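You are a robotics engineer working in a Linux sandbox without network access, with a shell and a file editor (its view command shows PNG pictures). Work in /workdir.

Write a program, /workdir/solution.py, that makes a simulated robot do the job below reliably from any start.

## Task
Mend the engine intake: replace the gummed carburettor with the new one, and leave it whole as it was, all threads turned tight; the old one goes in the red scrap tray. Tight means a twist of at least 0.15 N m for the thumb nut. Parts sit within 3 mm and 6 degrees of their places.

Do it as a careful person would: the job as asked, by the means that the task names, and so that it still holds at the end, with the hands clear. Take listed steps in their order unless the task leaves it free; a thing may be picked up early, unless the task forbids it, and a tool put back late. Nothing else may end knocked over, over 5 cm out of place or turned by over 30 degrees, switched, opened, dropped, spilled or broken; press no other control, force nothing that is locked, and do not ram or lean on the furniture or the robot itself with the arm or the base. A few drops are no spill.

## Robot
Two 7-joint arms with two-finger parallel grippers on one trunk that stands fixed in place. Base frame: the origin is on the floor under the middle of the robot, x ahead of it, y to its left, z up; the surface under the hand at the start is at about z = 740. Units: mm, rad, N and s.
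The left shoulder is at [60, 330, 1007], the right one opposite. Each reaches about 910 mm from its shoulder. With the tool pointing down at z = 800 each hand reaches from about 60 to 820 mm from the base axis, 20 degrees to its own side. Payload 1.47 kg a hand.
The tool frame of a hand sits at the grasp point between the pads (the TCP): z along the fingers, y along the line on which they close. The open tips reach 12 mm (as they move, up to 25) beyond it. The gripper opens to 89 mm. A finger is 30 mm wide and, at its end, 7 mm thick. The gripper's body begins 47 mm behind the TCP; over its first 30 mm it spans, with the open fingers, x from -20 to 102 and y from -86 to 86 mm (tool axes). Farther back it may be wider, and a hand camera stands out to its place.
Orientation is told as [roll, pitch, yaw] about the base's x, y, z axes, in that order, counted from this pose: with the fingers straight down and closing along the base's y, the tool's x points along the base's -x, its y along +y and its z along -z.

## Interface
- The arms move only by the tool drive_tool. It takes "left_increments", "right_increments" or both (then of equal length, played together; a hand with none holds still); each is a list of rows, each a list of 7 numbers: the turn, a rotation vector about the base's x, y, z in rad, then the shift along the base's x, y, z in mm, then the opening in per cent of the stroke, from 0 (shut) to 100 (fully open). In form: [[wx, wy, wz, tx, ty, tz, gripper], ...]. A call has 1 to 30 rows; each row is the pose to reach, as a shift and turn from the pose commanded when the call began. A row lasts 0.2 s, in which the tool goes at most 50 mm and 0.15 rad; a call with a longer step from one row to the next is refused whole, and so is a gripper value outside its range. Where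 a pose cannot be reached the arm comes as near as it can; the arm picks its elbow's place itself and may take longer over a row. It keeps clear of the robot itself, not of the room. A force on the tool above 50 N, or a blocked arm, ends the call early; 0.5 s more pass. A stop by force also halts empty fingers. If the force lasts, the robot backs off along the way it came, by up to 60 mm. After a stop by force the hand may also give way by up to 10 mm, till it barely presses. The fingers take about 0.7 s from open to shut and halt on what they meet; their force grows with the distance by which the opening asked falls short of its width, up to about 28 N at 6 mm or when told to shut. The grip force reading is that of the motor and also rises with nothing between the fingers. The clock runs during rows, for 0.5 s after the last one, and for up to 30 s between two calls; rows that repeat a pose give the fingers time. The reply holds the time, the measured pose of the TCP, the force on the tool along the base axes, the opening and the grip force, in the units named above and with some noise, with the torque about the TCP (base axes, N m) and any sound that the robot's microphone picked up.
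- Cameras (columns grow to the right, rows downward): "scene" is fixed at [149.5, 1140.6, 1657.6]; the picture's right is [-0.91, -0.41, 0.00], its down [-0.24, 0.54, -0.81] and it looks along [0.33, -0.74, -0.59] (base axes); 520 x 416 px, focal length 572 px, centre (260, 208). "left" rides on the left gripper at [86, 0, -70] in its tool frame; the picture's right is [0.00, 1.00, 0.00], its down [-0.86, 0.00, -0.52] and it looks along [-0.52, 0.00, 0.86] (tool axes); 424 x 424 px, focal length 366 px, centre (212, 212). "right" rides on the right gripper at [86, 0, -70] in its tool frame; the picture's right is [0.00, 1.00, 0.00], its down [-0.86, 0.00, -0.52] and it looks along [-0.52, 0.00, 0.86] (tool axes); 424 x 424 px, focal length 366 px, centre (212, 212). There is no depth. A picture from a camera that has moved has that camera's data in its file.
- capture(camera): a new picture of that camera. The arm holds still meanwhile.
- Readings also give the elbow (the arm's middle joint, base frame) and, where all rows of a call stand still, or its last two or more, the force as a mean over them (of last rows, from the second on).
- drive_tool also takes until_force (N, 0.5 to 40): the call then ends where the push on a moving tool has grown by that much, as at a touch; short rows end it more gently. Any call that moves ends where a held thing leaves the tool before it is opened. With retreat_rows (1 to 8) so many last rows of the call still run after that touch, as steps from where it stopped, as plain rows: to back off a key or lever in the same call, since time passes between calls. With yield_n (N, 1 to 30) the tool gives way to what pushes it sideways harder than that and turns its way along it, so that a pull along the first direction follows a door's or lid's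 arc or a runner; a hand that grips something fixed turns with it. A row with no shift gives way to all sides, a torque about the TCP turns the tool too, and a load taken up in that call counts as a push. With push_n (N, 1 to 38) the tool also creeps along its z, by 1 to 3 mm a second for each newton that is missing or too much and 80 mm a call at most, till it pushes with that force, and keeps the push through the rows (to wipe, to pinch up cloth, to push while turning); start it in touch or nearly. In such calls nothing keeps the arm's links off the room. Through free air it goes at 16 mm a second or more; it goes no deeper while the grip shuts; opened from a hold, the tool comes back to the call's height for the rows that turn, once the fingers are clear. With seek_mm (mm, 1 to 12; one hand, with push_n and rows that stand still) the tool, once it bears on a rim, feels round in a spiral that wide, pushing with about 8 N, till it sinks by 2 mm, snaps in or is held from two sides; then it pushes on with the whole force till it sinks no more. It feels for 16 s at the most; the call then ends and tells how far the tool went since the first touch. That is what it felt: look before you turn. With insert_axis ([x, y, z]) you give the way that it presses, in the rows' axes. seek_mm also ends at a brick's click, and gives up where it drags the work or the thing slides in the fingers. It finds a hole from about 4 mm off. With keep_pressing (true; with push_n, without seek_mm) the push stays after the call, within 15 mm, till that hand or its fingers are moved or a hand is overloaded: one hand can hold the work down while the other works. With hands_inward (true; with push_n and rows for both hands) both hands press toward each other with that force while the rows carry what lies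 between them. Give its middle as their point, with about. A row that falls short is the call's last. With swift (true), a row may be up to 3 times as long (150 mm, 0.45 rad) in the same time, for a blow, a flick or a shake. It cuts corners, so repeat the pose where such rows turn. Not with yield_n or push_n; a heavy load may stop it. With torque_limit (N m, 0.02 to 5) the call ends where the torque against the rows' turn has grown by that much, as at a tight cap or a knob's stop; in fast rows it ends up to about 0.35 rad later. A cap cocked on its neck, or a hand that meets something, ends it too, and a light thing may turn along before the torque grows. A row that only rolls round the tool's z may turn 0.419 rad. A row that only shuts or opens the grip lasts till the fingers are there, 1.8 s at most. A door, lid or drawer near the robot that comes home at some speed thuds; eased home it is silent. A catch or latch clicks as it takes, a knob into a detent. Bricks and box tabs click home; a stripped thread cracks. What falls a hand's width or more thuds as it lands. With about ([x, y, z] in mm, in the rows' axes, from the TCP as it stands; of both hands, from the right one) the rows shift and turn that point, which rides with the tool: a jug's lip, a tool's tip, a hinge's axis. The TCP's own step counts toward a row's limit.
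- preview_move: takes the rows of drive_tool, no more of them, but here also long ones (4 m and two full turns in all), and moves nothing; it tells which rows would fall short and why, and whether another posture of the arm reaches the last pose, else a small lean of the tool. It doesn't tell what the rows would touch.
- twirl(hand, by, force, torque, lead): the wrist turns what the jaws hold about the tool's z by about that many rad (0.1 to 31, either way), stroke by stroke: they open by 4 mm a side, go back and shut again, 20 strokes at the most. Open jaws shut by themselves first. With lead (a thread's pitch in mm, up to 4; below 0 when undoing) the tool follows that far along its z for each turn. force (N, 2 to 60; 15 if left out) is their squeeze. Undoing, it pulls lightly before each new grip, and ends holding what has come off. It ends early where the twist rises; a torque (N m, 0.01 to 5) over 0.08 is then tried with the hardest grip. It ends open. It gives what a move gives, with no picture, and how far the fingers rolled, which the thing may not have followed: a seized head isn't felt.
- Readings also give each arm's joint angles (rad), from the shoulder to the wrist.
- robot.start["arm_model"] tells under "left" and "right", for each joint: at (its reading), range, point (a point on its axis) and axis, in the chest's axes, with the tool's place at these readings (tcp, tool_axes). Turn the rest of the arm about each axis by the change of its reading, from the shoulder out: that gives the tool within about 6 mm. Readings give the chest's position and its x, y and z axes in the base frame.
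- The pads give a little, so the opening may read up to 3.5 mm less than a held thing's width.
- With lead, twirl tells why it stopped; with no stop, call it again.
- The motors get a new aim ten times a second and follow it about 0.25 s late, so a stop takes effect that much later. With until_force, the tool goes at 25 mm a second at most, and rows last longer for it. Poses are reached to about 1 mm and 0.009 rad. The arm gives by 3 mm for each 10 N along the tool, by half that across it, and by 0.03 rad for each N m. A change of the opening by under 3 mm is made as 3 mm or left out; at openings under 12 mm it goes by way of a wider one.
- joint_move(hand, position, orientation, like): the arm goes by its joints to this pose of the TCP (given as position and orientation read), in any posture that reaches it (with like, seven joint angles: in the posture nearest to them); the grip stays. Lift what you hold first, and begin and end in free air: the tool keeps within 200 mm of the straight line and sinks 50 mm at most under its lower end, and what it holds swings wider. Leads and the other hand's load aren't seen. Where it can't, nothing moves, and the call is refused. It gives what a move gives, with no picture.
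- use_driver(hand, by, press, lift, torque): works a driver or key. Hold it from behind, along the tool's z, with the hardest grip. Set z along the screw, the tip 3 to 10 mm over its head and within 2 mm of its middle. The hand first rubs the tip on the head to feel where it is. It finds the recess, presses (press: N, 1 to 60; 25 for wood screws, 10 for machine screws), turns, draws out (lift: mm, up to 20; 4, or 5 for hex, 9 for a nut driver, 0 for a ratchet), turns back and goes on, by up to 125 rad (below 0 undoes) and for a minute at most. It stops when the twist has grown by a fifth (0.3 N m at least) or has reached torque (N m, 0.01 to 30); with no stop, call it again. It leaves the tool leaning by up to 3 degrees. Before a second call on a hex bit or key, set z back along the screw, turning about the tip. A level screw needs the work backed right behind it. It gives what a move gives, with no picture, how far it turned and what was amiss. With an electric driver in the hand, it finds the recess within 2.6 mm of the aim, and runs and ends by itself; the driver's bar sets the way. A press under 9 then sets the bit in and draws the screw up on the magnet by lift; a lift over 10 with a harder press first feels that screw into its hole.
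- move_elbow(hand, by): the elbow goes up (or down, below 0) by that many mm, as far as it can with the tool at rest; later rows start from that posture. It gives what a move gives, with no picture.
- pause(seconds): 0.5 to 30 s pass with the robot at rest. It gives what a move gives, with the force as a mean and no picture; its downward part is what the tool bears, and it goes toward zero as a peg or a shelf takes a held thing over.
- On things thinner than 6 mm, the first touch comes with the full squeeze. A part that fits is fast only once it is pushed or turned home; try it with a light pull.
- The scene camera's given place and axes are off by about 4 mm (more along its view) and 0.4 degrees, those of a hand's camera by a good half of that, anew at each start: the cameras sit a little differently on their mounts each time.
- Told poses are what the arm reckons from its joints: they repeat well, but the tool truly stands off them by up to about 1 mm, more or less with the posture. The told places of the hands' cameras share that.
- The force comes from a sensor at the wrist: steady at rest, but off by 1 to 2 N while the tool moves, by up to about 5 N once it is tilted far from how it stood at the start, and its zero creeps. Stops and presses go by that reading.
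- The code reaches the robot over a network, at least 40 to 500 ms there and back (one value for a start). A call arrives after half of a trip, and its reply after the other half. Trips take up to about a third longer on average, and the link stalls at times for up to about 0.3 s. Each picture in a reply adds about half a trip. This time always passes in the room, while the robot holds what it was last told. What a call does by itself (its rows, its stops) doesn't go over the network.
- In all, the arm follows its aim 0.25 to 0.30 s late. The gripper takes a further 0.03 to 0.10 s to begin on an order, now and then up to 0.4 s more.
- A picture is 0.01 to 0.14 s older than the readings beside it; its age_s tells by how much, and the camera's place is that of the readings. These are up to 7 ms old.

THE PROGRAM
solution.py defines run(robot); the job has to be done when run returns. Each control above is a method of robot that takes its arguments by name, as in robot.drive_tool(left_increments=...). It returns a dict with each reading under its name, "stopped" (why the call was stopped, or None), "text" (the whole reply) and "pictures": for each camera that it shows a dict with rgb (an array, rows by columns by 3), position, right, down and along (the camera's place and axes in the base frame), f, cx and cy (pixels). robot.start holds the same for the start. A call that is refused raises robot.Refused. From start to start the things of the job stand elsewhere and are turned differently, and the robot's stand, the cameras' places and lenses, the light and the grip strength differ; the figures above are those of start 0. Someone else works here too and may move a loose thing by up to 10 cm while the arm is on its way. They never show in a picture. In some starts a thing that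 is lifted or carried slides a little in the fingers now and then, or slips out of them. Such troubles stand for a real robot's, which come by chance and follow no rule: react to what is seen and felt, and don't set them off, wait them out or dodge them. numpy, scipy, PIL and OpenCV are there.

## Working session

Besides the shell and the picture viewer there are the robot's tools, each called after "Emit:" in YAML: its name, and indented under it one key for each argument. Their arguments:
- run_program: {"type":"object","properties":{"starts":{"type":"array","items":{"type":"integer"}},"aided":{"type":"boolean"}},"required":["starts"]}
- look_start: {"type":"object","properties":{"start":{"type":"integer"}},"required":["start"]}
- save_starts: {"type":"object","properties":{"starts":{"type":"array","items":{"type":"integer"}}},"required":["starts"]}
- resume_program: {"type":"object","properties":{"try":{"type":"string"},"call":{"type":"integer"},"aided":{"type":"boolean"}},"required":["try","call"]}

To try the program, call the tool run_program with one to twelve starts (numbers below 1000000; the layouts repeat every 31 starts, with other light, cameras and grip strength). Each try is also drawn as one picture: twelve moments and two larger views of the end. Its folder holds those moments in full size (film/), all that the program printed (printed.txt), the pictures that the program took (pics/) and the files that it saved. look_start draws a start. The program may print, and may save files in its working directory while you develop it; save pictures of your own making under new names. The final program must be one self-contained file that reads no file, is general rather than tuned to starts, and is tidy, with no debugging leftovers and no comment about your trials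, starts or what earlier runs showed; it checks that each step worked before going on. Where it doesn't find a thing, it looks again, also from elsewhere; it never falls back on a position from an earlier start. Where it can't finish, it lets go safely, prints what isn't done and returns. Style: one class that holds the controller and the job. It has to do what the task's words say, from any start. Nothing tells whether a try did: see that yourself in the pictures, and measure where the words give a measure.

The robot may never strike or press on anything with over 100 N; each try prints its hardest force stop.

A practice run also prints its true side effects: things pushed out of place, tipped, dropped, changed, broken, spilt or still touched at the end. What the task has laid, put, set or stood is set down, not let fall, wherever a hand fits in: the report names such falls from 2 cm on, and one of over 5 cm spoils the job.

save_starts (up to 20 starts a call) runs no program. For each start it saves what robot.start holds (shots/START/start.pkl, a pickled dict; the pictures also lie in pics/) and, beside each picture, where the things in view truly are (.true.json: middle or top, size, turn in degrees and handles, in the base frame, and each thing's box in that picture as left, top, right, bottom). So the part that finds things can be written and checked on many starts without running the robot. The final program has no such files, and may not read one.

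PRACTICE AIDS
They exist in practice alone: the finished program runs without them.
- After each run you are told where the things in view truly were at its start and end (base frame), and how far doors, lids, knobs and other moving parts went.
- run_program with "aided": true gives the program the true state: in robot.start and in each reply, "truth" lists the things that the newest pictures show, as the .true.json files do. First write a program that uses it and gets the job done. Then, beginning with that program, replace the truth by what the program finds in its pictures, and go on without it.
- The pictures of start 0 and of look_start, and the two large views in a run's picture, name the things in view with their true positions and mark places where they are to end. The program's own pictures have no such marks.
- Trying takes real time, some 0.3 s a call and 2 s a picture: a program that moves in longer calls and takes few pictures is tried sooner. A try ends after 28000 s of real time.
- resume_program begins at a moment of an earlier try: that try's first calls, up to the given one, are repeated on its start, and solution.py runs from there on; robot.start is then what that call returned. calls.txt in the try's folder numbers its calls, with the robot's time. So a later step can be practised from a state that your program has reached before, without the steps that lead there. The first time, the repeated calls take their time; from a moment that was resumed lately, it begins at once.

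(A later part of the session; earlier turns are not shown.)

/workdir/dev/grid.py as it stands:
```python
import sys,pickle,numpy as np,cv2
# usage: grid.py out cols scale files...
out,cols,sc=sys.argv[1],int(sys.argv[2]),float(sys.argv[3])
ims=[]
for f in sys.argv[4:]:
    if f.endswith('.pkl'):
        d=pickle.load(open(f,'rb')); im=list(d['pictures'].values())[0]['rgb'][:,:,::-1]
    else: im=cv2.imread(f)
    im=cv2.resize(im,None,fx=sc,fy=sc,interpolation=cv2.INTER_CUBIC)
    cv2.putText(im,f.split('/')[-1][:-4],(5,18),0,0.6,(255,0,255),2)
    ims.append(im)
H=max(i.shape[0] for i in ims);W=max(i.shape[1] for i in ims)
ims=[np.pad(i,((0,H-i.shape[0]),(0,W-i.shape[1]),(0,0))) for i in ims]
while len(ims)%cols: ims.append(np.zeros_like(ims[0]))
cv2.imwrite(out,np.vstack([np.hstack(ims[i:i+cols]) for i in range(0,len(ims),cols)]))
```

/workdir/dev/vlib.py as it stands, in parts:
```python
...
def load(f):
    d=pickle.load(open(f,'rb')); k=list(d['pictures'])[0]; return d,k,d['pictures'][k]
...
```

```bash
cd /workdir && sed -n 296,336p runs/017_start1/log.txt | cut -c1-200; echo; sed -n 577,625p runs/017_start1/log.txt | cut -c1-200; ls runs/017_start1/pics | grep png | tr '\n' ' '
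```

```text
 284.9 #158    . drive r 4  [669.4, -219.4, 955.7] [0.0, -0.002, -1.56] F [0.2, 0.1, 0.6] T 0.01 w 80.0 q 0.028 -1.393 
 286.1 #159    . pause r 0  [669.0, -219.5, 955.6] [0.0, -0.002, -1.56] F [0.3, 0.1, 0.5] T 0.0 w 80.0 q 0.026 -1.391 
 286.1 #160    capture right 11
 286.1 #160    > sight air cleaner view (669.2 -219.3 910.7 y90.4 t0.0) 10
 286.1 #160      ~ find_standing (669.4 -219.1 910.2 y90.0 t0.0) 0.78 0.2s
 286.1 #160    < sight True (669.4 -219.1 910.7 y90.0 t0.0)
 287.8 #161    . drive r 1  [669.0, -219.4, 955.6] [0.0, -0.002, -1.569] F [0.2, 0.2, 0.4] T 0.01 w 80.0 q 0.026 -1.382 
 291.5 #162    . drive r 3 {'until_force': 5} [669.1, -219.0, 884.0] [0.0, -0.002, -1.569] F [0.3, 0.2, 0.1] T 0.01 w 80.0 q 0.03 -1.379 
 293.2 #163    . drive r 1  [669.1, -219.1, 884.4] [0.002, -0.002, -1.569] F [0.1, 0.1, 0.5] T 0.01 w 59.3 q 0.03 -1.379 
 294.5 #164    . pause r 0  [669.1, -219.1, 884.4] [0.002, -0.002, -1.569] F [0.1, 0.0, 0.3] T 0.01 w 59.3 q 0.03 -1.379 
 294.5 #164    > lift right
 297.9 #165     . drive r 3 {'until_force': 20} [669.2, -219.3, 951.1] [0.002, -0.002, -1.569] F [0.1, 0.0, -0.6] T 0.0 w 59.3 q 0.037 -1.379 
 297.9 #165   < close_in True
 297.9 #165  < take [right,(490.0 -300.0 784.7 y90.0 t0.0)]
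 297.9 #165  > set_down right (490.0 -300.0 784.7 y90.0 t0.0)
 297.9 #165   > hold_over right (490.0 -300.0 784.7 y90.0 t0.0) 25
 297.9 #165    > carry right (489.7 -300.0 795.4 y-89.9 t0.2)
 301.8 #166     . drive r 15  [489.1, -300.3, 795.9] [0.002, -0.002, -1.571] F [0.3, 0.4, -1.1] T 0.0 w 59.3 q 0.014 -1.496 
 303.0 #167    . pause r 0  [489.1, -300.2, 795.8] [0.002, -0.002, -1.571] F [0.4, 0.3, -1.1] T 0.01 w 59.3 q 0.014 -1.496 
 303.0 #168    capture right 12
 303.0 #168       TRUE filter base [489.0, -301.0, 786.0] -90.0 0
 303.0 #168       TRUE air cleaner cover [489.0, -301.0, 802.0] -90.0 0
 303.0 #168    > check_grip right view
 303.0 #168      ~ find_held (489.0 -299.8 821.9 y89.4 t0.0) 0.66 0.0s
 303.0 #168    < check_grip grip (-0.4 -0.1 -26.1 y-179.4 t0.2) part (489.0 -299.8 821.9 y89.4 t0.0)
 304.7 #169    . drive r 1 {'until_force': 5} [489.9, -300.6, 783.4] [0.002, -0.002, -1.56] F [0.2, 0.3, -1.2] T 0.01 w 59.3 q 0.014 -1.504 
 304.7 #169   > feel_down right (490.1 -300.4 758.6 y-89.4 t0.2) 3
 306.2 #170    . drive r 1 {'until_force': 6} [490.0, -300.6, 764.5] [0.002, -0.002, -1.56] F [0.4, -0.1, -0.7] T 0.01 w 59.3 q 0.014 -1.503 
 307.9 #171    . drive r 14 {'until_force': 3} [490.2, -300.7, 761.9] [0.0, -0.002, -1.56] F [0.0, 0.2, 0.3] T 0.01 w 59.3 q 0.016 -1.503 ["stopped in row 5 (right hand): the force on the tool changed
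 307.9 #171   < feel_down 3.34
 307.9 #171   > let_go right
 309.1 #172    . drive r 1  [490.2, -300.7, 761.9] [0.002, -0.002, -1.56] F [0.3, 0.2, 0.4] T 0.01 w 79.6 q 0.016 -1.503 
 310.5 #173    . drive r 3  [490.1, -300.6, 832.3] [0.003, -0.002, -1.56] F [-0.1, 0.4, 0.6] T 0.0 w 79.6 q 0.023 -1.508 
 311.7 #174   . pause r 0  [490.0, -300.6, 831.8] [0.0, -0.002, -1.56] F [0.0, 0.0, 0.3] T 0.0 w 79.6 q 0.023 -1.508 
 311.7 #175   capture right 13
 311.7 #175      TRUE filter base [490.0, -301.0, 748.0] -89.0 0
 311.7 #175      TRUE paper element [490.0, -301.0, 763.0] -89.0 0
 311.7 #175      TRUE air cleaner cover [491.0, -301.0, 765.0] -89.0 0
 311.7 #175   > sight air cleaner view (490.2 -300.3 788.0 y90.0 t0.1) 20
 311.7 #175     ~ find_standing (490.5 -300.5 784.5 y90.6 t0.0) 0.88 0.1s
 311.7 #175   < sight True (490.5 -300.5 784.7 y90.6 t0.0)

 484.4 #279    > sight air cleaner view (490.5 -300.5 784.7 y90.6 t0.0) 150
 484.4 #279      ~ find_standing (489.9 -300.8 786.6 y90.5 t0.0) 0.87 0.1s
 484.4 #279    < sight True (489.9 -300.8 784.7 y90.5 t0.0)
 484.4 #279    > close_in right air cleaner (0.0 0.0 -26.5 y180.0 t0.0) (490.5 -300.5 784.7 y90.6 t0.0)
 487.5 #280     . drive r 9  [489.9, -300.7, 830.1] [0.002, 0.003, -1.56] F [0.6, 0.0, 0.7] T 0.02 w 80.0 q -0.009 -1.52 
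 488.8 #281     . pause r 0  [490.2, -300.7, 830.3] [0.002, 0.003, -1.56] F [0.3, 0.3, 0.6] T 0.01 w 80.0 q -0.009 -1.52 
 488.8 #282     capture right 34
 488.8 #282     > sight air cleaner view (489.9 -300.8 784.7 y90.5 t0.0) 10
 488.8 #282       ~ find_standing (490.5 -300.3 784.6 y90.6 t0.0) 0.88 0.2s
 488.8 #282     < sight True (490.5 -300.3 784.7 y90.6 t0.0)
 490.4 #283     . drive r 1  [490.9, -300.0, 830.1] [0.002, 0.003, -1.56] F [0.2, 0.1, 0.6] T 0.02 w 80.0 q -0.009 -1.518 
 493.9 #284     . drive r 3 {'until_force': 5} [490.7, -300.1, 762.7] [0.002, 0.003, -1.56] F [0.2, 0.1, 0.3] T 0.01 w 80.0 q -0.003 -1.52 
 495.5 #285     . drive r 1  [490.6, -300.1, 762.6] [0.002, 0.003, -1.56] F [0.3, 0.2, 0.4] T -0.01 w 59.3 q -0.003 -1.52 
 496.8 #286     . pause r 0  [490.6, -300.1, 762.6] [0.002, 0.003, -1.56] F [0.2, 0.1, 0.3] T 0.02 w 59.3 q -0.003 -1.52 
 496.8 #286     > lift right
 499.4 #287      . drive r 2 {'until_force': 20} [490.4, -300.4, 786.5] [0.002, 0.003, -1.56] F [0.2, 0.2, -0.8] T 0.01 w 59.3 q -0.002 -1.52 
 499.4 #287    < close_in True
 499.4 #287   < take [right,(669.5 -218.8 910.7 y90.0 t0.0)]
 499.4 #287  < fetch [right,(669.5 -218.8 910.7 y90.0 t0.0)]
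 499.4 #287  > hold_over right (669.5 -218.8 910.7 y90.0 t0.0) 55.50
 499.4 #287   > carry right (669.5 -218.6 956.1 y-90.0 t0.2)
 503.2 #288    . drive r 15  [669.8, -218.0, 955.1] [-0.002, 0.003, -1.569] F [0.1, 0.2, -0.3] T 0.01 w 59.3 q 0.049 -1.379 
 504.4 #289   . pause r 0  [669.6, -218.2, 955.4] [-0.002, 0.003, -1.569] F [0.1, 0.0, -0.1] T 0.01 w 59.3 q 0.049 -1.379 
 504.4 #290   capture right 35
 504.4 #290      TRUE filter base [525.0, -286.0, 748.0] -89.0 0
 504.4 #290      TRUE paper element [525.0, -286.0, 763.0] -89.0 0
 504.4 #290      TRUE foam sleeve [526.0, -286.0, 761.0] -89.0 0
 504.4 #290      TRUE air cleaner cover [670.0, -220.0, 954.0] -90.0 0
 504.4 #290   > check_grip right view
 504.4 #290     ~ find_held (669.8 -218.6 973.3 y90.3 t0.7) 0.69 0.4s
 504.4 #290   < check_grip grip (0.5 -0.0 -17.9 y179.8 t0.7) part (669.8 -218.6 973.3 y90.3 t0.7)
 506.2 #291   . drive r 1 {'until_force': 5} [669.3, -218.4, 947.6] [0.01, 0.005, -1.569] F [0.4, 0.2, -0.2] T 0.01 w 59.3 q 0.049 -1.379 
 506.2 #291  > settle right (669.5 -218.3 892.8 y-90.2 t0.7)
 509.2 #292  . drive r 11 {'until_force': 4} [669.5, -217.9, 936.4] [0.01, 0.005, -1.569] F [0.4, 0.2, 0.0] T 0.01 w 59.3 q 0.049 -1.377 
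 509.2 #292  > feel_down right (669.5 -218.3 892.8 y-90.2 t0.7) 4
 511.5 #293   . drive r 2 {'until_force': 7} [669.3, -218.4, 898.2] [0.01, 0.005, -1.569] F [0.2, 0.4, 0.1] T 0.02 w 59.3 q 0.051 -1.375 
 515.1 #294   . drive r 14 {'until_force': 4} [669.5, -218.6, 882.6] [0.01, 0.005, -1.569] F [0.0, 0.3, -0.1] T 0.01 w 59.3 q 0.051 -1.375 
 515.1 #294  < feel_down -10.21
 515.1 #294  > let_go right
 516.3 #295   . drive r 1  [669.5, -218.5, 882.7] [0.01, 0.005, -1.575] F [0.0, 0.2, 0.3] T 0.01 w 80.4 q 0.051 -1.37 
 517.8 #296   . drive r 3  [669.3, -218.0, 953.3] [0.012, 0.005, -1.575] F [0.0, 0.3, 0.9] T 0.0 w 80.4 q 0.058 -1.37 
 519.0 #297  . pause r 0  [669.3, -218.0, 952.6] [0.01, 0.005, -1.575] F [0.1, 0.1, 0.6] T 0.01 w 80.4 q 0.058 -1.37 
 519.0 #298  capture right 36
 519.0 #298     TRUE new carburettor [661.0, -220.0, 841.0] -90.0 2
 519.0 #298     TRUE air cleaner cover [665.0, -220.0, 869.0] -90.0 17
 519.0 #298  > sight air cleaner view (669.5 -218.8 910.7 y90.0 t0.0) 5
 519.0 #298    ~ find_standing (668.5 -214.8 896.6 y94.5 t0.0) 0.28 0.1s
 519.0 #298  < sight False (669.5 -219.1 900.5 y90.3 t0.1)
 519.0 #298  !! mount the air cleaner doesn't show on its seat
000_left.png 000_right.png 000_scene.png 004_scene.png 008_right.png 011_right.png 018_right.png 024_right.png 104_right.png 112_right.png 178_right.png 186_right.png 191_right.png 194_right.png 203_right.png 211_right.png 215_right.png 220_left.png 225_right.png 228_right.png 237_right.png 245_right.png 250_right.png 253_right.png 263_right.png 271_right.png 276_left.png 279_left.png 285_right.png 288_right.png 293_right.png 297_right.png 300_right.png 309_right.png 318_right.png 323_right.png 326_right.png 335_right.png 343_right.png 351_right.png 354_right.png 356_scene.png 359_left.png 362_left.png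 365_left.png 368_left.png 372_right.png 375_right.png 379_right.png 382_right.png 388_right.png 391_right.png 393_scene.png 396_left.png 399_left.png 402_left.png 405_left.png 409_right.png 412_right.png 415_right.png 419_right.png 425_right.png 428_right.png 430_scene.png 433_left.png 436_left.png 439_left.png 442_left.png 446_right.png 449_right.png 452_right.png 456_right.png 
```

```bash
cd /workdir && ls runs | tr '\n' ' '; echo; for d in runs/01[3-7]*; do echo "$d: $(grep -h '< check_grip' $d/log.txt 2>/dev/null | sed -E 's/.*grip \(([^)]*)\).*part.*/[\1]/' | awk '{printf "%s %s %s %s  ", $1,$2,$3,$5}') slips: $(grep -c 'left the tool' $d/log.txt 2>/dev/null)"; done; cat dev/x9.py
```

```text
002_start1 004_start0 005_start0 006_start0 007_start0 008_start0 009_start0 010_start0 011_start0 012_start0 013_start10 013_start18 013_start22 013_start29 013_start3 013_start6 014_start0 014_start1 014_start2 014_start4 015_start0 015_start1 015_start2 015_start4 016_start12 016_start14 016_start17 016_start18 016_start19 016_start32 016_start36 016_start39 016_start40 016_start5 016_start8 016_start9 017_start1 017_start2 017_start8 017_start9 
runs/013_start10:  slips: 
runs/013_start18:  slips: 
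runs/013_start22:  slips: 
runs/013_start29:  slips: 
runs/013_start3:  slips: 
runs/013_start6:  slips: 
runs/014_start0:  slips: 0
runs/014_start1:  slips: 0
runs/014_start2:  slips: 0
runs/014_start4:  slips: 0
runs/015_start0: [1.6 -0.1 9.0 t0.3]  [1.6 -0.2 9.0 t0.4]  [2.3 0.1 9.0 t0.5]  [1.7 0.2 9.6 t0.4]  [-0.0 0.0 -22.7 t0.7]  [-0.1 0.0 -22.7 t0.6]  [-0.1 0.6 10.5 t0.2]  [-0.1 0.4 10.5 t0.3]  [-0.1 -0.4 10.2 t1.0]  [-0.1 -0.5 10.2 t1.1]  [0.3 -0.1 -22.3 t0.3]  [0.2 -0.1 -22.3 t0.1]   slips: 0
runs/015_start1: [1.9 -0.3 8.9 t0.2]  [1.7 -0.4 9.2 t0.3]  [1.9 -0.4 8.8 t0.7]  [1.6 -0.3 9.0 t0.2]  [0.7 0.4 -19.2 t0.3]  [0.3 0.2 -19.5 t0.2]   slips: 0
runs/015_start2: [2.4 -0.1 7.2 t1.8]  [1.7 -0.1 7.9 t0.8]  [-0.2 0.2 -22.4 t0.1]  [-0.2 0.2 -22.4 t0.2]  [-0.0 -0.9 10.9 t0.7]  [-0.0 -0.9 10.9 t0.8]  [-1.4 0.6 10.3 t0.5]  [-1.4 0.7 10.3 t0.6]   slips: 1
runs/015_start4: [2.3 0.1 8.8 t0.5]  [2.2 0.2 9.0 t0.2]  [2.8 0.0 8.9 t0.7]  [2.4 0.1 9.4 t0.7]  [-0.4 0.1 -22.0 t0.3]  [-0.5 0.0 -22.1 t0.4]  [0.1 1.4 11.4 t0.5]  [0.2 1.3 11.4 t0.4]  [1.2 0.3 11.6 t23.0]  [1.2 0.1 11.4 t23.1]  [-1.1 0.7 11.5 t11.8]  [-1.1 0.7 11.5 t11.8]  [0.0 0.0 10.7 t0.4]  [0.1 -0.0 10.7 t0.4]  [0.4 0.0 -22.2 t0.2]  [0.5 0.0 -22.2 t0.2]   slips: 0
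runs/016_start12: [-1.2 1.1 6.7 t0.3]  [-1.2 1.1 6.7 t0.2]  [-1.2 0.2 6.6 t0.3]  [-1.2 0.1 6.7 t0.3]  [-1.1 -0.8 6.2 t0.6]  [-1.1 -0.8 6.2 t0.6]  [-1.2 0.4 6.6 t0.8]  [-1.2 0.3 6.6 t0.7]  [-1.1 0.6 6.6 t0.4]  [-1.1 0.5 6.7 t0.3]   slips: 0
runs/016_start14: [1.3 -0.1 12.3 t0.5]  [1.2 -0.2 12.2 t0.7]  [1.3 0.3 11.5 t0.4]  [1.3 0.2 11.4 t0.5]  [1.3 0.8 11.7 t0.1]  [1.3 0.8 11.6 t0.0]  [1.3 1.7 12.2 t0.1]  [1.3 1.7 12.1 t0.2]  [1.3 0.9 12.2 t0.3]  [1.3 0.9 12.2 t0.3]   slips: 0
runs/016_start17: [-1.0 1.1 8.9 t0.2]  [-1.0 1.1 8.9 t0.1]  [-1.1 0.9 9.3 t0.4]  [-1.1 1.0 9.3 t0.4]  [-1.0 0.5 9.6 t0.2]  [-1.0 0.5 9.7 t0.3]  [-0.9 0.8 9.3 t0.2]  [-0.9 0.9 9.4 t0.3]   slips: 1
runs/016_start18: [-1.5 0.8 11.2 t0.3]  [-1.4 0.9 11.3 t0.3]  [-1.4 1.0 11.4 t0.7]  [-1.3 1.1 11.5 t0.7]  [-1.4 0.5 12.0 t0.5]  [-1.4 0.5 12.0 t0.5]  [-1.4 -0.6 12.1 t0.6]  [-1.5 -0.5 12.2 t0.6]  [-1.5 0.3 11.9 t0.3]  [-1.5 0.3 11.9 t0.3]   slips: 0
runs/016_start19: [-1.0 0.1 10.3 t0.4]  [-1.0 0.2 10.4 t0.6]  [-1.0 0.3 11.5 t0.8]  [-1.0 0.4 11.5 t0.9]  [-1.1 -0.1 11.0 t0.4]  [-1.0 -0.0 11.0 t0.4]  [-1.1 -0.2 10.5 t0.3]  [-1.0 -0.2 10.5 t0.3]  [-0.9 0.1 10.9 t0.7]  [-0.9 0.2 10.9 t0.9]   slips: 0
runs/016_start32: [-0.3 0.6 10.4 t11.4]  [-0.3 0.5 10.4 t11.5]  [-0.2 0.3 10.0 t11.5]  [-0.2 0.2 10.0 t11.5]  [-0.1 -0.1 10.5 t11.3]  [-0.1 -0.2 10.4 t11.4]  [-0.3 0.9 11.3 t10.9]  [-0.3 0.9 11.3 t11.0]  [-0.2 0.1 10.5 t11.4]  [-0.2 -0.0 10.4 t11.5]   slips: 0
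runs/016_start36: [1.6 0.4 11.4 t0.5]  [1.6 0.4 11.4 t0.5]  [1.7 0.5 11.2 t0.8]  [1.6 0.6 11.1 t0.8]  [1.5 0.3 11.5 t0.6]  [1.5 0.3 11.6 t0.8]  [1.5 0.3 11.3 t0.5]  [1.5 0.3 11.3 t0.5]  [1.6 0.4 11.3 t1.2]  [1.5 0.4 11.3 t1.2]   slips: 0
runs/016_start39: [0.3 0.4 10.2 t0.4]  [0.3 0.4 10.1 t0.5]  [0.3 0.6 9.9 t0.7]  [0.3 0.6 9.9 t0.8]  [0.4 0.5 10.4 t0.6]  [0.4 0.5 10.3 t0.7]  [0.3 -0.1 9.9 t0.6]  [0.3 -0.1 9.9 t0.6]  [0.5 -0.2 10.0 t0.6]  [0.5 -0.2 10.0 t0.6]   slips: 0
runs/016_start40: [1.0 0.1 14.3 t0.9]  [0.9 -0.0 14.5 t0.9]  [0.9 0.7 14.2 t0.8]  [0.9 0.6 14.2 t0.7]  [1.0 0.2 14.5 t1.1]  [1.0 0.2 14.5 t1.0]  [0.9 0.1 14.4 t1.1]  [0.9 0.1 14.4 t1.0]  [0.8 -0.4 15.2 t0.7]  [0.8 -0.4 15.3 t0.8]   slips: 0
runs/016_start5: [1.2 -0.0 14.1 t1.1]  [1.2 -0.0 14.1 t1.1]   slips: 0
runs/016_start8: [-0.6 0.8 13.6 t1.2]  [-0.6 0.8 13.6 t1.1]  [-0.6 0.6 13.5 t0.6]  [-0.5 0.6 13.4 t0.6]   slips: 1
runs/016_start9:  slips: 1
runs/017_start1: [0.2 -0.2 10.7 t0.2]  [0.3 -0.3 11.0 t0.2]  [-0.4 -0.1 -26.1 t0.2]  [0.1 -0.1 10.1 t0.2]  [-0.0 -0.1 9.3 t22.8]  [0.0 1.1 8.5 t3.8]  [0.5 -0.0 -17.9 t0.7]   slips: 0
runs/017_start2: [0.0 -0.5 10.9 t0.1]  [0.4 -0.8 11.1 t0.1]  [-0.3 0.2 -26.2 t0.1]  [-0.2 0.1 10.6 t0.1]  [1.4 1.7 12.9 t0.3]  [-0.3 -0.0 9.3 t0.2]  [0.1 0.3 -22.6 t0.1]  [0.3 -0.1 10.7 t0.1]  [0.5 -0.2 11.0 t0.1]   slips: 2
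runs/017_start8: [-0.1 -1.2 10.6 t0.2]  [0.1 -1.6 10.2 t0.3]  [0.6 0.1 -25.3 t0.2]  [0.0 -0.2 9.4 t0.3]  [-0.1 0.6 9.1 t0.1]  [0.0 0.0 -22.4 t0.1]   slips: 1
runs/017_start9: [1.0 -0.9 11.0 t0.2]  [0.3 -0.4 10.2 t0.3]  [-0.7 0.0 -26.0 t0.0]  [-0.1 -0.3 10.2 t0.2]  [1.9 0.0 10.6 t0.1]  [-2.0 0.9 9.6 t0.2]   slips: 1

def run(robot):
    j=IntakeRepair(_Proxy(robot)); out=[]
    T={t['name']:t for t in j.robot.capture(camera='scene')['truth']}
    def tp(t,z=None):
        c=t.get('centre',t.get('top')); return upright(c[0],c[1],c[2] if z is None else z,np.radians(t['yaw']))
    v=j.look_at_scene(); j.map_table(v); T.update({t['name']:t for t in j.robot.capture(camera='scene')['truth']})
    j.engine=tp(T['air cleaner cover'],910); j.main=min(j.arms,key=lambda a:norm(j.engine[:3,3]-a.shoulder))
    j.cleaner.pose=j.engine
    j.new.pose=tp(T['new carburettor'])@pose((0,9,25))
    if 'red scrap tray' in T: j.tray.pose=tp(T['red scrap tray'],775)
    def rel(arm):
        f,s=find_held(j.look(arm),NEW_CARBURETTOR,arm.tool,arm.tool@inv(arm.grip)); D=inv(arm.tool@inv(arm.grip))@f
        return '(%.1f %.1f %.1f|%.0f %.0f)'%(*D[:3,3],*np.degrees(turn_of(D))[:2])
    try:
        for k in range(5):
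            arm,goal=j.take(j.new,None); o=[rel(arm)]
            home=arm.aim; j.move(arm,j.passage(arm,arm.aim)); o+=[rel(arm)]
            j.move(arm,j.passage(arm,goal@arm.grip)) if abs(roll_of(arm,goal@arm.grip)-arm.roll)<2.8 else j.go_over(arm,goal@arm.grip)
            o+=[rel(arm)]; j.set_down(arm,goal); print(k,*o)
    except RuntimeError as e:
        print('t=%.0f'%_state['t'],e); a=[x for x in j.arms if not x.parked][0]; print(_f(a.tool)); j.recover(); j.look_at_scene()
        print([(t['centre'],t['tilt']) for t in j.robot.capture(camera='scene')['truth'] if t['name']=='new carburettor'])
```

```bash
cd /workdir && python3 dev/grid.py view/a.png 3 1.0 runs/017_start1/pics/351_right.png runs/017_start1/pics/356_scene.png runs/017_start1/pics/343_right.png runs/017_start1/pics/372_right.png runs/017_start1/pics/375_right.png runs/017_start1/pics/388_right.png
```

```text
(no output)
```

View /workdir/view/a.png

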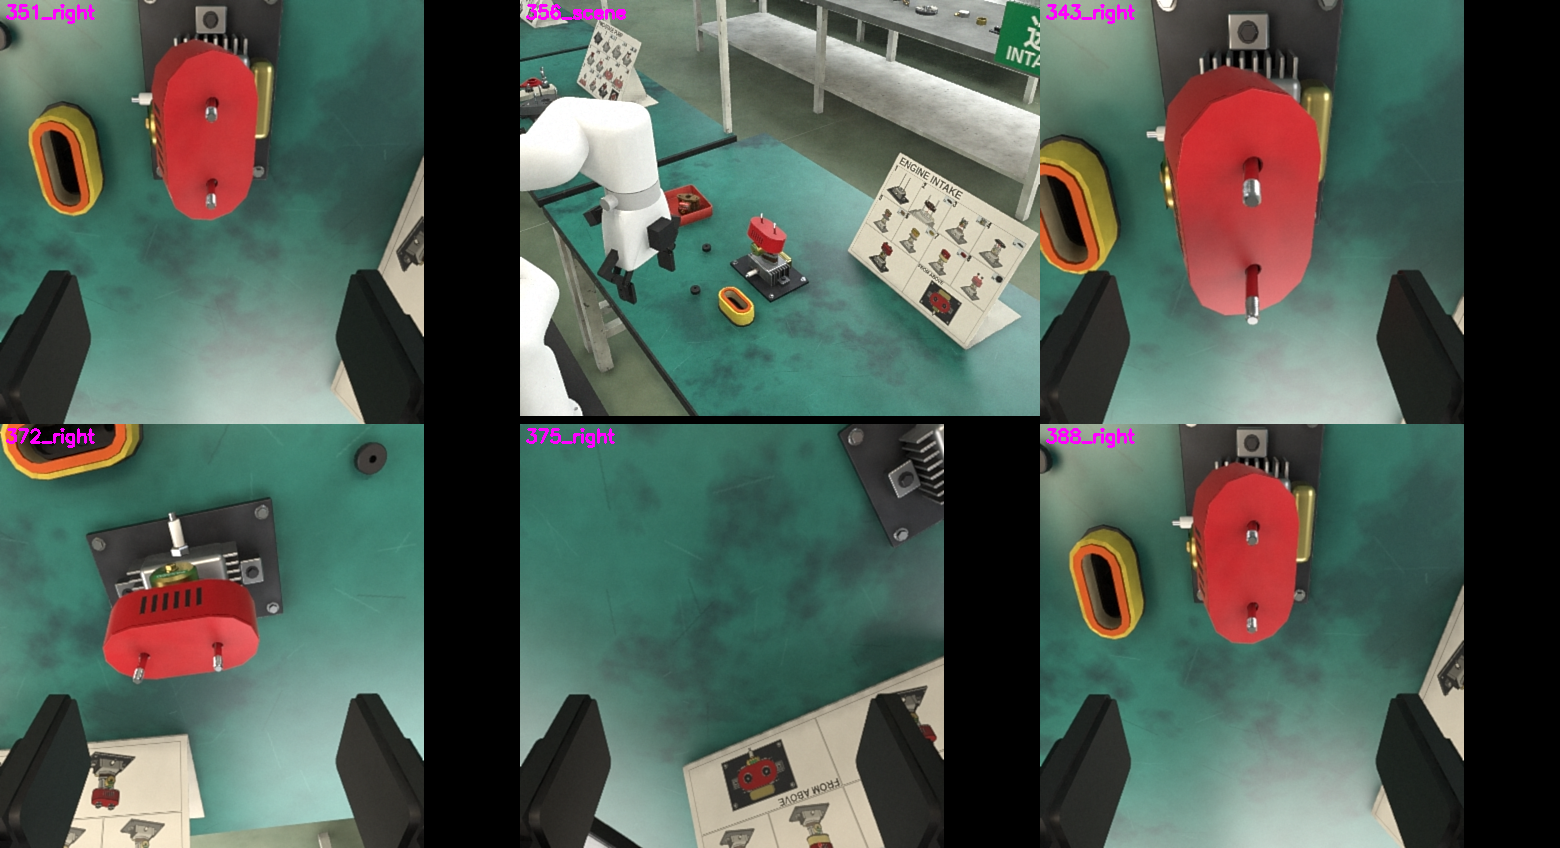

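```bash
cd /workdir && python3 - <<'E'
import pickle,json,glob
s=pickle.load(open('shots/0/start.pkl','rb'))
m=s['arm_model']['left']
for k,v in m.items(): print(k,v)
seen={}
for f in glob.glob('shots/*/pics/*.true.json')+glob.glob('runs/*/pics/*.true.json'):
    d=json.load(open(f))
    for t in (d if isinstance(d,list) else d.get('things',[])):
        seen.setdefault(t['name'],t)
for t in seen.values(): print(t)
E
cat dev/core.py | head -80; cat dev/mock.py; cat dev/t1.py | head -60
```

```text
at [1.17373, -0.71087, -0.44157, 2.00242, -0.2913, 1.79228, -2.37731]
range [[-3.05433, 3.05433], [-2.02458, 2.05949], [-3.05433, 3.05433], [-0.05236, 3.15905], [-3.05433, 3.05433], [-1.65806, 3.10669], [-3.05433, 3.05433]]
point [[60.0, 330.0, 0.0], [60.0, 330.0, 0.0], [-13.9, 506.3, 222.0], [20.7, 481.8, 253.0], [265.4, 277.7, 400.4], [265.4, 277.7, 400.4], [320.3, 225.3, 303.3]]
axis [[0.0, 0.0, -1.0], [0.9222, 0.3867, 0.0], [0.2524, -0.6018, -0.7578], [0.7085, 0.6483, -0.2788], [-0.7041, 0.6755, -0.2188], [0.6921, 0.7218, 0.0014], [-0.0003, -0.0017, 1.0]]
slides [False, False, False, False, False, False, False]
tcp [320.4, 225.5, 153.5]
tool_axes [[-1.0, 0.0, -0.0003], [0.0, 1.0, 0.0017], [0.0003, 0.0017, -1.0]]
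{'name': 'heat insulator', 'centre': [680.0, 270.0, 809.0], 'size': [72.0, 36.0, 14.0], 'yaw': 90.0, 'tilt': 0, 'foot_top_z': [802.0, 816.0], 'box': [218, 251, 238, 263]}
{'name': 'new carburettor', 'centre': [872.0, 111.0, 765.0], 'size': [72.0, 68.0, 50.0], 'yaw': 167.0, 'tilt': 0, 'foot_top_z': [740.0, 790.0], 'box': [93, 241, 131, 274]}
{'name': 'filter base', 'centre': [680.0, 270.0, 874.0], 'size': [113.0, 59.0, 17.0], 'yaw': 90.0, 'tilt': 0, 'foot_top_z': [866.0, 883.0], 'box': [204, 221, 248, 245]}
{'name': 'air cleaner cover', 'centre': [680.0, 270.0, 891.0], 'size': [113.0, 59.0, 38.0], 'yaw': 90.0, 'tilt': 0, 'foot_top_z': [871.0, 910.0], 'box': [203, 196, 248, 243]}
{'name': 'thumb nut', 'centre': [680.0, 243.0, 919.0], 'size': [25.0, 25.0, 18.0], 'yaw': 90.0, 'tilt': 0, 'foot_top_z': [910.0, 928.0], 'box': [211, 193, 224, 205]}
{'name': 'gummed carburettor', 'centre': [689.0, 270.0, 841.0], 'size': [72.0, 68.0, 50.0], 'yaw': 90.0, 'tilt': 0, 'foot_top_z': [816.0, 866.0], 'box': [203, 231, 238, 258]}
{'name': 'red scrap tray', 'top': [607.0, -106.0, 744.0], 'size': [138.0, 108.0], 'yaw': 99.0}
{'name': 'scrap tray', 'centre': [607.0, -106.0, 757.0], 'size': [150.0, 120.0, 35.0], 'yaw': 99.0, 'tilt': 0, 'foot_top_z': [740.0, 775.0], 'box': [148, 157, 215, 203]}
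{'name': 'leaflet', 'centre': [424.0, 550.0, 873.0], 'size': [420.0, 193.0, 265.0], 'yaw': 92.0, 'tilt': 0, 'foot_top_z': [740.0, 1005.0], 'box': [307, 139, 520, 413]}
import numpy as np, cv2, pickle
from scipy.spatial.transform import Rotation
DOWN=np.diag([-1.,1.,-1.,1.])
def pose(shift=(0,0,0),turn=(0,0,0)):
    T=np.eye(4); T[:3,:3]=cv2.Rodrigues(np.array(turn,float))[0]; T[:3,3]=shift; return T
def upright(x,y,z,yaw): return pose((x,y,z),(0,0,yaw))
def apply(T,P): return np.asarray(P)@T[:3,:3].T+T[:3,3]
def rotvec(T): return Rotation.from_matrix(T[:3,:3]).as_rotvec()
def wrap(a): return (a+np.pi)%(2*np.pi)-np.pi
def arm_model(start,hand):
    m=start['arm_model'][hand]; C=np.array(start['chest axes']).T; o=np.array(start['chest position'])
    ax=np.array(m['axis'])@C.T; T=np.eye(4)
    T[:3,:3]=Rotation.from_matrix(C@np.array(m['tool_axes']).T).as_matrix(); T[:3,3]=C@np.array(m['tcp'])+o
    return dict(at=np.array(m['at']),rng=np.array(m['range']),pt=np.array(m['point'])@C.T+o,ax=ax/np.linalg.norm(ax,axis=1)[:,None],tool=T,side=1 if hand=='left' else -1)
def forward(m,q):
    T=np.eye(4);P=np.empty((7,3));A=np.empty((7,3))
    for i in range(7):
        P[i]=apply(T,m['pt'][i]);A[i]=T[:3,:3]@m['ax'][i]
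        S=pose(turn=A[i]*(q[i]-m['at'][i])); S[:3,3]=P[i]-S[:3,:3]@P[i]; T=S@T
    return T@m['tool'],P,A
def posture(m,T):
    d=T[:3,3]-m['pt'][0]
    q=np.array([-m['side']*np.arctan2(d[1],d[0]),0.3,0,1.6,0,1.3,0]); free=[0,1,3,4,5,6]
    F=forward(m,q)[0]; E=F[:3,:3].T@T[:3,:3]
    q[6]=-m['side']*np.arctan2(E[1,0]-E[0,1],E[0,0]+E[1,1])
    for it in range(40):
        F,P,A=forward(m,q)
        e=np.r_[(T[:3,3]-F[:3,3])/300,cv2.Rodrigues(T[:3,:3]@F[:3,:3].T)[0].ravel()]
        if np.abs(e).max()<1e-3:
            q[6]=wrap(q[6]); return q
        J=np.vstack([np.cross(A,F[:3,3]-P).T/300,A.T])[:,free]
        s=np.linalg.solve(J.T@J+1e-4*np.eye(6),J.T@e); q[free]+=s/max(1,np.abs(s).max()/0.4)
        q[3]=max(q[3],0.45)
    return None
import sys; sys.path.insert(0,'/workdir/dev')
import pickle,glob,time,vlib
exec(''.join(open(f).read() for f in sorted(glob.glob('/workdir/dev/parts/*.py'))))
np.set_printoptions(precision=2,suppress=True)
def job_at(s):
    S=pickle.load(open(f'/workdir/shots/{s}/start.pkl','rb')); j=IntakeRepair(SimpleNamespace(start=S)); t=vlib.start_truth(s)
    j.engine=vlib.tpose(t['air cleaner cover'],910); j.main=min(j.arms,key=lambda a:norm(j.engine[:3,3]-a.shoulder))
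    j.new.pose=vlib.tpose(t['new carburettor'])@pose((0,9,25)); j.tray.pose=vlib.tpose(t['red scrap tray'],775)
    j.seat=raised(j.engine,-44); j.map_table(make_view(S['pictures']['scene']))
    return j
import sys,time; sys.path.insert(0,'/workdir/dev')
import vlib; from vlib import load,truth,tpose,start_truth,glob,pickle
exec(''.join(open('/workdir/dev/parts/'+f).read() for f in ['a_geometry.py','b_shapes.py','c_vision.py']))
def draw(p,v,form,T,sc=2,txt=''):
    im=cv2.resize(p['rgb'][:,:,::-1],None,fx=sc,fy=sc,interpolation=cv2.INTER_CUBIC)
    if T is not None:
        seen=inv(v.pose)@T
        tg,ac,w,fc=nearest_edges(v,form,seen,1)
        at=pixels(v,apply(seen,form.edges[:,0]))
        for a,ww,f in zip(at,w,fc):
            if f: cv2.circle(im,tuple(((a+0.5)*sc).astype(int)),1,(0,255,255) if ww>0.4 else (255,0,255),-1)
        for a in pixels(v,apply(seen,form.spots[:,:3])): cv2.circle(im,tuple(((a+0.5)*sc).astype(int)),1,(255,128,0),-1)
    cv2.putText(im,txt,(5,18),0,0.6,(255,0,255),2)
    return im
def sheet(ims,cols,out='view/a.png'):
    H=max(i.shape[0] for i in ims);W=max(i.shape[1] for i in ims)
    ims=[np.pad(i,((0,H-i.shape[0]),(0,W-i.shape[1]),(0,0))) for i in ims]
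    while len(ims)%cols: ims.append(np.zeros_like(ims[0]))
    cv2.imwrite(out,np.vstack([np.hstack(ims[i:i+cols]) for i in range(0,len(ims),cols)]))
def err(T,G,period):
    if T is None: return 'none'
    dy=yaw_of(T)-yaw_of(G); dy=(dy+period/2)%period-period/2 if period else 0
    return '%6.1f %6.1f %5.1f %6.1f'%(*(T[:3,3]-G[:3,3]),np.degrees(dy))
if __name__=='__main__':
  for s in range(31):
    p=pickle.load(open(f'shots/{s}/start.pkl','rb'))['pictures']['scene']; t=start_truth(s); v=make_view(p); o='%2d'%s
    for form,G in ((INTAKE,tpose(t['air cleaner cover'],910)),(TRAY,tpose(t['red scrap tray'],775)),(NEW_CARBURETTOR,tpose(t['new carburettor'])@pose((0,9,25)))):
        t0=time.time(); T,sc=find_standing(v,form,G[2,3],(600,0),650); o+=' | %s  %.2f %.1fs'%(err(T,G,form.period),sc,time.time()-t0)
    print(o)
```

```bash
cd /workdir && cat dev/lib.py | head -120; ls runs/008_start0 runs/008_start0/pics | tr '\n' ' '; tail -5 runs/008_start0/calls.txt | cut -c1-200
```

```text
import numpy as np, cv2, pickle, time
from scipy.spatial.transform import Rotation as Rot
R0=np.diag([-1.,1.,-1.])
def Rof(rpy): return Rot.from_euler('xyz',rpy).as_matrix()@R0
def rpy_of(R): return Rot.from_matrix(R@R0.T).as_euler('xyz')
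class Arm:
    def __init__(s,robot,hand):
        s.r=robot; s.h=hand; s.last=robot.start; s.sync(); s.g=s.last[hand+'_grip_width']/0.89; s.g=min(100,s.g)
    def sync(s):
        s.p=np.array(s.last[s.h+'_position'],float); s.R=Rof(s.last[s.h+'_orientation'])
    def show(s,tag=''):
        d=s.last;h=s.h
        print(tag,'t=%.1f'%d['time_s'],d[h+'_position'],d[h+'_orientation'],'F',d[h+'_force'],'T',d[h+'_wrist_torque'],'w',d[h+'_grip_width'],d[h+'_grasp_force'],'stop',d['stopped'],'pics',list(d.get('pictures',{})),'q',d[h+'_joint angles'])
        extra=[l for l in d['text'].split('\n') if not l.startswith(('left_','right_','time_s','chest'))]
        if extra: print('     >>',extra)
    def move(s,p=None,R=None,g=None,step=40,rstep=0.14,hold=0,tag='',**kw):
        p=s.p if p is None else np.array(p,float); R=s.R if R is None else R
        if g is not None: s.g=g
        while True:
            dp=p-s.p; w=Rot.from_matrix(R@s.R.T).as_rotvec()
            n=max(1,int(np.ceil(max(np.linalg.norm(dp)/step,np.linalg.norm(w)/rstep))))
            m=min(n,30-hold)
            rows=[list(w*k/n)+list(dp*k/n)+[s.g] for k in range(1,m+1)]
            rows+=[rows[-1]]*hold
            s.last=s.r.drive_tool(**{s.h+'_increments':[[float(x) for x in r] for r in rows]},**kw)
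            s.p=s.p+dp*m/n; s.R=Rot.from_rotvec(w*m/n).as_matrix()@s.R
            if s.last['stopped']: s.sync(); break
            if m==n: break
        s.show(tag); return s.last
    def snap(s,name,cam=None):
        d=s.r.capture(camera=cam or s.h); p=d['pictures'][cam or s.h]
        pickle.dump(d,open(name+'.pkl','wb')); return d
    def lookat(s,target,dist,az,el,**kw):
        # camera looks at target from azimuth az (direction of view), elevation el (deg below horizontal)
        az,el=np.radians([az,el])
        along=np.array([np.cos(az)*np.cos(el),np.sin(az)*np.cos(el),-np.sin(el)])
        right=np.array([-np.sin(az),np.cos(az),0]); down=np.cross(along,right)
        C=np.array([[0,1,0],[-0.8557,0,-0.5176],[-0.5176,0,0.8557]]).T
        R=np.array([right,down,along]).T@C.T
        p=np.array(target)-dist*along-R@np.array([86,0,-70])
        return s.move(p,R,**kw)
    def call(s,name,tag='',**kw):
        s.last=getattr(s.r,name)(**kw); s.sync(); s.show(tag or name); return s.last
    def truth(s,cam='scene'):
        d=s.r.capture(camera=cam)
        for t in d.get('truth',{}).get('things',[]) if isinstance(d.get('truth'),dict) else d.get('truth',[]):
            print('      T',t['name'],t.get('centre',t.get('top')),t['yaw'],t.get('tilt'),t.get('foot_top_z'),t['size'])
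def G(w): return max(0,min(100,w/0.89))
def Rz(a): return Rof([0,0,a])
class Kin:
    def __init__(s,start,hand):
        m=start['arm_model'][hand]; s.at=np.array(m['at']); s.rng=np.array(m['range'])
        C=np.array(start['chest axes']).T; o=np.array(start['chest position'])
        s.pt=np.array(m['point'])@C.T+o; s.ax=np.array(m['axis'])@C.T; s.ax/=np.linalg.norm(s.ax,axis=1)[:,None]
        s.tcp=C@np.array(m['tcp'])+o; s.R=Rot.from_matrix(C@np.array(m['tool_axes']).T).as_matrix()
    def fk(s,q):
        R=np.eye(3);t=np.zeros(3);P=[];A=[]
        for i in range(7):
            p=R@s.pt[i]+t;a=R@s.ax[i];P.append(p);A.append(a)
            Q=cv2.Rodrigues(a*(q[i]-s.at[i]))[0];R=Q@R;t=Q@(t-p)+p
        return R@s.tcp+t,R@s.R,np.array(P),np.array(A)
class Arm2(Arm):
    def __init__(s,robot,hand):
        super().__init__(robot,hand); s.sg=1 if hand=='left' else -1
    def q(s): return np.array(s.last[s.h+'_joint angles'])
    def pos(s): return np.array(s.last[s.h+'_position'])
    def show(s,tag=''):
        d=s.last;h=s.h
        print(tag,'t=%.1f'%d['time_s'],d[h+'_position'],d[h+'_orientation'],'F',d[h+'_force'],'T',d[h+'_wrist_torque'],'w',d[h+'_grip_width'],d[h+'_grasp_force'],'q',d[h+'_joint angles'])
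        extra=[l for l in d['text'].split('\n') if not l.startswith(('left_','right_','time_s','chest','left joints','right joints','stops so far'))]
        if extra: print('     >>',extra)
    def yaw(s):
        y=rpy_of(s.R)[2]; c=s.sg*(s.q()[6]+2.8)
        return c+(y-c+np.pi)%(2*np.pi)-np.pi
    def rows(s,rows,tag='',**kw):
        rows=np.array(rows,float)
        s.last=s.r.drive_tool(**{s.h+'_increments':rows.tolist()},**kw)
        s.p=s.p+rows[-1,3:6]; s.R=Rot.from_rotvec(rows[-1,:3]).as_matrix()@s.R; s.g=rows[-1,6]
        if s.last['stopped']: s.sync()
        s.show(tag); return s.last
    def go(s,p,yaw,g=None,tag=''):
        if g is not None: s.g=g
        p=np.array(p,float); dy=yaw-s.yaw()
        w0=Rot.from_matrix(Rz(s.yaw())@s.R.T).as_rotvec()
        if abs(dy)>0.5 and np.linalg.norm(p-s.p)/45<abs(dy)/0.14:
            if np.linalg.norm(w0)>1e-3: s.move(R=Rz(s.yaw()))
            n=int(np.ceil(abs(dy)/0.41)); s.rows([[0,0,dy*k/n,0,0,0,s.g] for k in range(1,n+1)],tag='roll')
        return s.move(p,Rz(yaw),tag=tag,step=45)
    def settle(s,p,n=3,tol=0.2):
        for i in range(n):
            e=np.array(p)-s.pos()
            if np.abs(e).max()<tol: break
            s.move(s.p+e,tag='settle')
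    def unscrew(s):
        for k in range(10):
            d=-s.sg*2.85-s.q()[6]; d*=s.sg
            n=int(np.ceil(abs(d)/0.41))
            s.rows([[0,0,0,0,0,0,G(33)]]+[[0,0,d*i/n,0,0,0,G(33)] for i in range(1,n+1)]+[[0,0,d,0,0,0,0]],tag='back')
            d=5.7;n=14
            r=s.rows([[0,0,d*i/n,0,0,d*i/n/6.283,0] for i in range(1,n+1)]+[[0,0,d,0,0,d/6.283+3.5,0]]*2,tag='turn')
            if r[s.h+'_force'][2]>-2: return True
            s.rows([[0,0,0,0,0,-3.5,0]],tag='relax')
def tr(L,names,cam='scene'):
    d=L.r.capture(camera=cam)
    for t in d.get('truth',[]):
        if any(n in t['name'] for n in names): print('      T',t['name'],t.get('centre',t.get('top')),t['yaw'],t.get('tilt'),t.get('foot_top_z'))
runs/008_start0: c0.pkl c1.pkl calls.txt film film.png pics printed.txt r0.pkl solution.py u0.pkl u1.pkl u2.pkl u3.pkl u4.pkl u5.pkl u6.pkl  runs/008_start0/pics: 100_scene.json 100_scene.png 102_left.json 102_left.png 105_left.json 105_left.png 107_left.json 107_left.png 110_left.json 110_left.png 111_scene.json 111_scene.png 113_left.json 113_left.png 114_scene.json 114_scene.png 116_left.json 116_left.png 118_right.json 118_right.png 126_left.json 126_left.png 129_left.json 129_left.png 132_left.json 132_left.png 134_scene.json 134_scene.png 105 203.3 s capture
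106 204.8 s drive_tool
107 205.7 s drive_tool
108 205.8 s capture
109 205.9 s capture
```

```bash
cd /workdir && python3 - <<'E'
import cv2,glob,numpy as np
fs=['runs/008_start0/pics/%s.png'%n for n in ['105_left','107_left','110_left','113_left','116_left','118_right','126_left','129_left']]
print(fs)
E
ls runs/00[4-7]_start0/pics/*.png | wc -l; ls runs/009_start0/pics/*.png runs/010_start0/pics/*.png | tr '\n' ' '; python3 dev/grid.py view/a.png 4 1.0 runs/008_start0/pics/1{05,07,10,13,16,26,29}_left.png runs/008_start0/pics/118_right.png
```

```text
['runs/008_start0/pics/105_left.png', 'runs/008_start0/pics/107_left.png', 'runs/008_start0/pics/110_left.png', 'runs/008_start0/pics/113_left.png', 'runs/008_start0/pics/116_left.png', 'runs/008_start0/pics/118_right.png', 'runs/008_start0/pics/126_left.png', 'runs/008_start0/pics/129_left.png']
50
runs/009_start0/pics/136_scene.png runs/009_start0/pics/138_left.png runs/009_start0/pics/140_left.png runs/009_start0/pics/142_left.png runs/009_start0/pics/144_left.png runs/009_start0/pics/145_scene.png runs/009_start0/pics/147_left.png runs/009_start0/pics/148_scene.png runs/009_start0/pics/150_left.png runs/009_start0/pics/152_scene.png runs/009_start0/pics/155_left.png runs/009_start0/pics/157_scene.png runs/009_start0/pics/160_left.png runs/009_start0/pics/162_scene.png runs/009_start0/pics/163_left.png runs/009_start0/pics/166_left.png runs/009_start0/pics/167_scene.png runs/009_start0/pics/170_left.png runs/009_start0/pics/172_scene.png runs/009_start0/pics/173_left.png runs/009_start0/pics/176_left.png runs/009_start0/pics/177_scene.png runs/009_start0/pics/182_left.png runs/009_start0/pics/184_scene.png runs/009_start0/pics/187_left.png runs/009_start0/pics/189_left.png runs/009_start0/pics/191_left.png runs/009_start0/pics/193_left.png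 runs/009_start0/pics/196_left.png runs/009_start0/pics/197_scene.png runs/009_start0/pics/199_left.png runs/010_start0/pics/204_left.png runs/010_start0/pics/209_scene.png runs/010_start0/pics/212_left.png runs/010_start0/pics/220_left.png runs/010_start0/pics/224_left.png runs/010_start0/pics/225_scene.png runs/010_start0/pics/227_left.png runs/010_start0/pics/229_scene.png runs/010_start0/pics/231_scene.png runs/010_start0/pics/233_scene.png runs/010_start0/pics/234_left.png runs/010_start0/pics/237_left.png runs/010_start0/pics/241_left.png runs/010_start0/pics/244_left.png runs/010_start0/pics/251_left.png runs/010_start0/pics/253_left.png runs/010_start0/pics/255_left.png runs/010_start0/pics/260_left.png runs/010_start0/pics/269_left.png runs/010_start0/pics/272_left.png runs/010_start0/pics/275_left.png runs/010_start0/pics/278_left.png runs/010_start0/pics/281_left.png runs/010_start0/pics/289_left.png runs/010_start0/pics/292_left.png runs/010_start0/pics/298_left.png runs/010_start0/pics/300_left.png 
```

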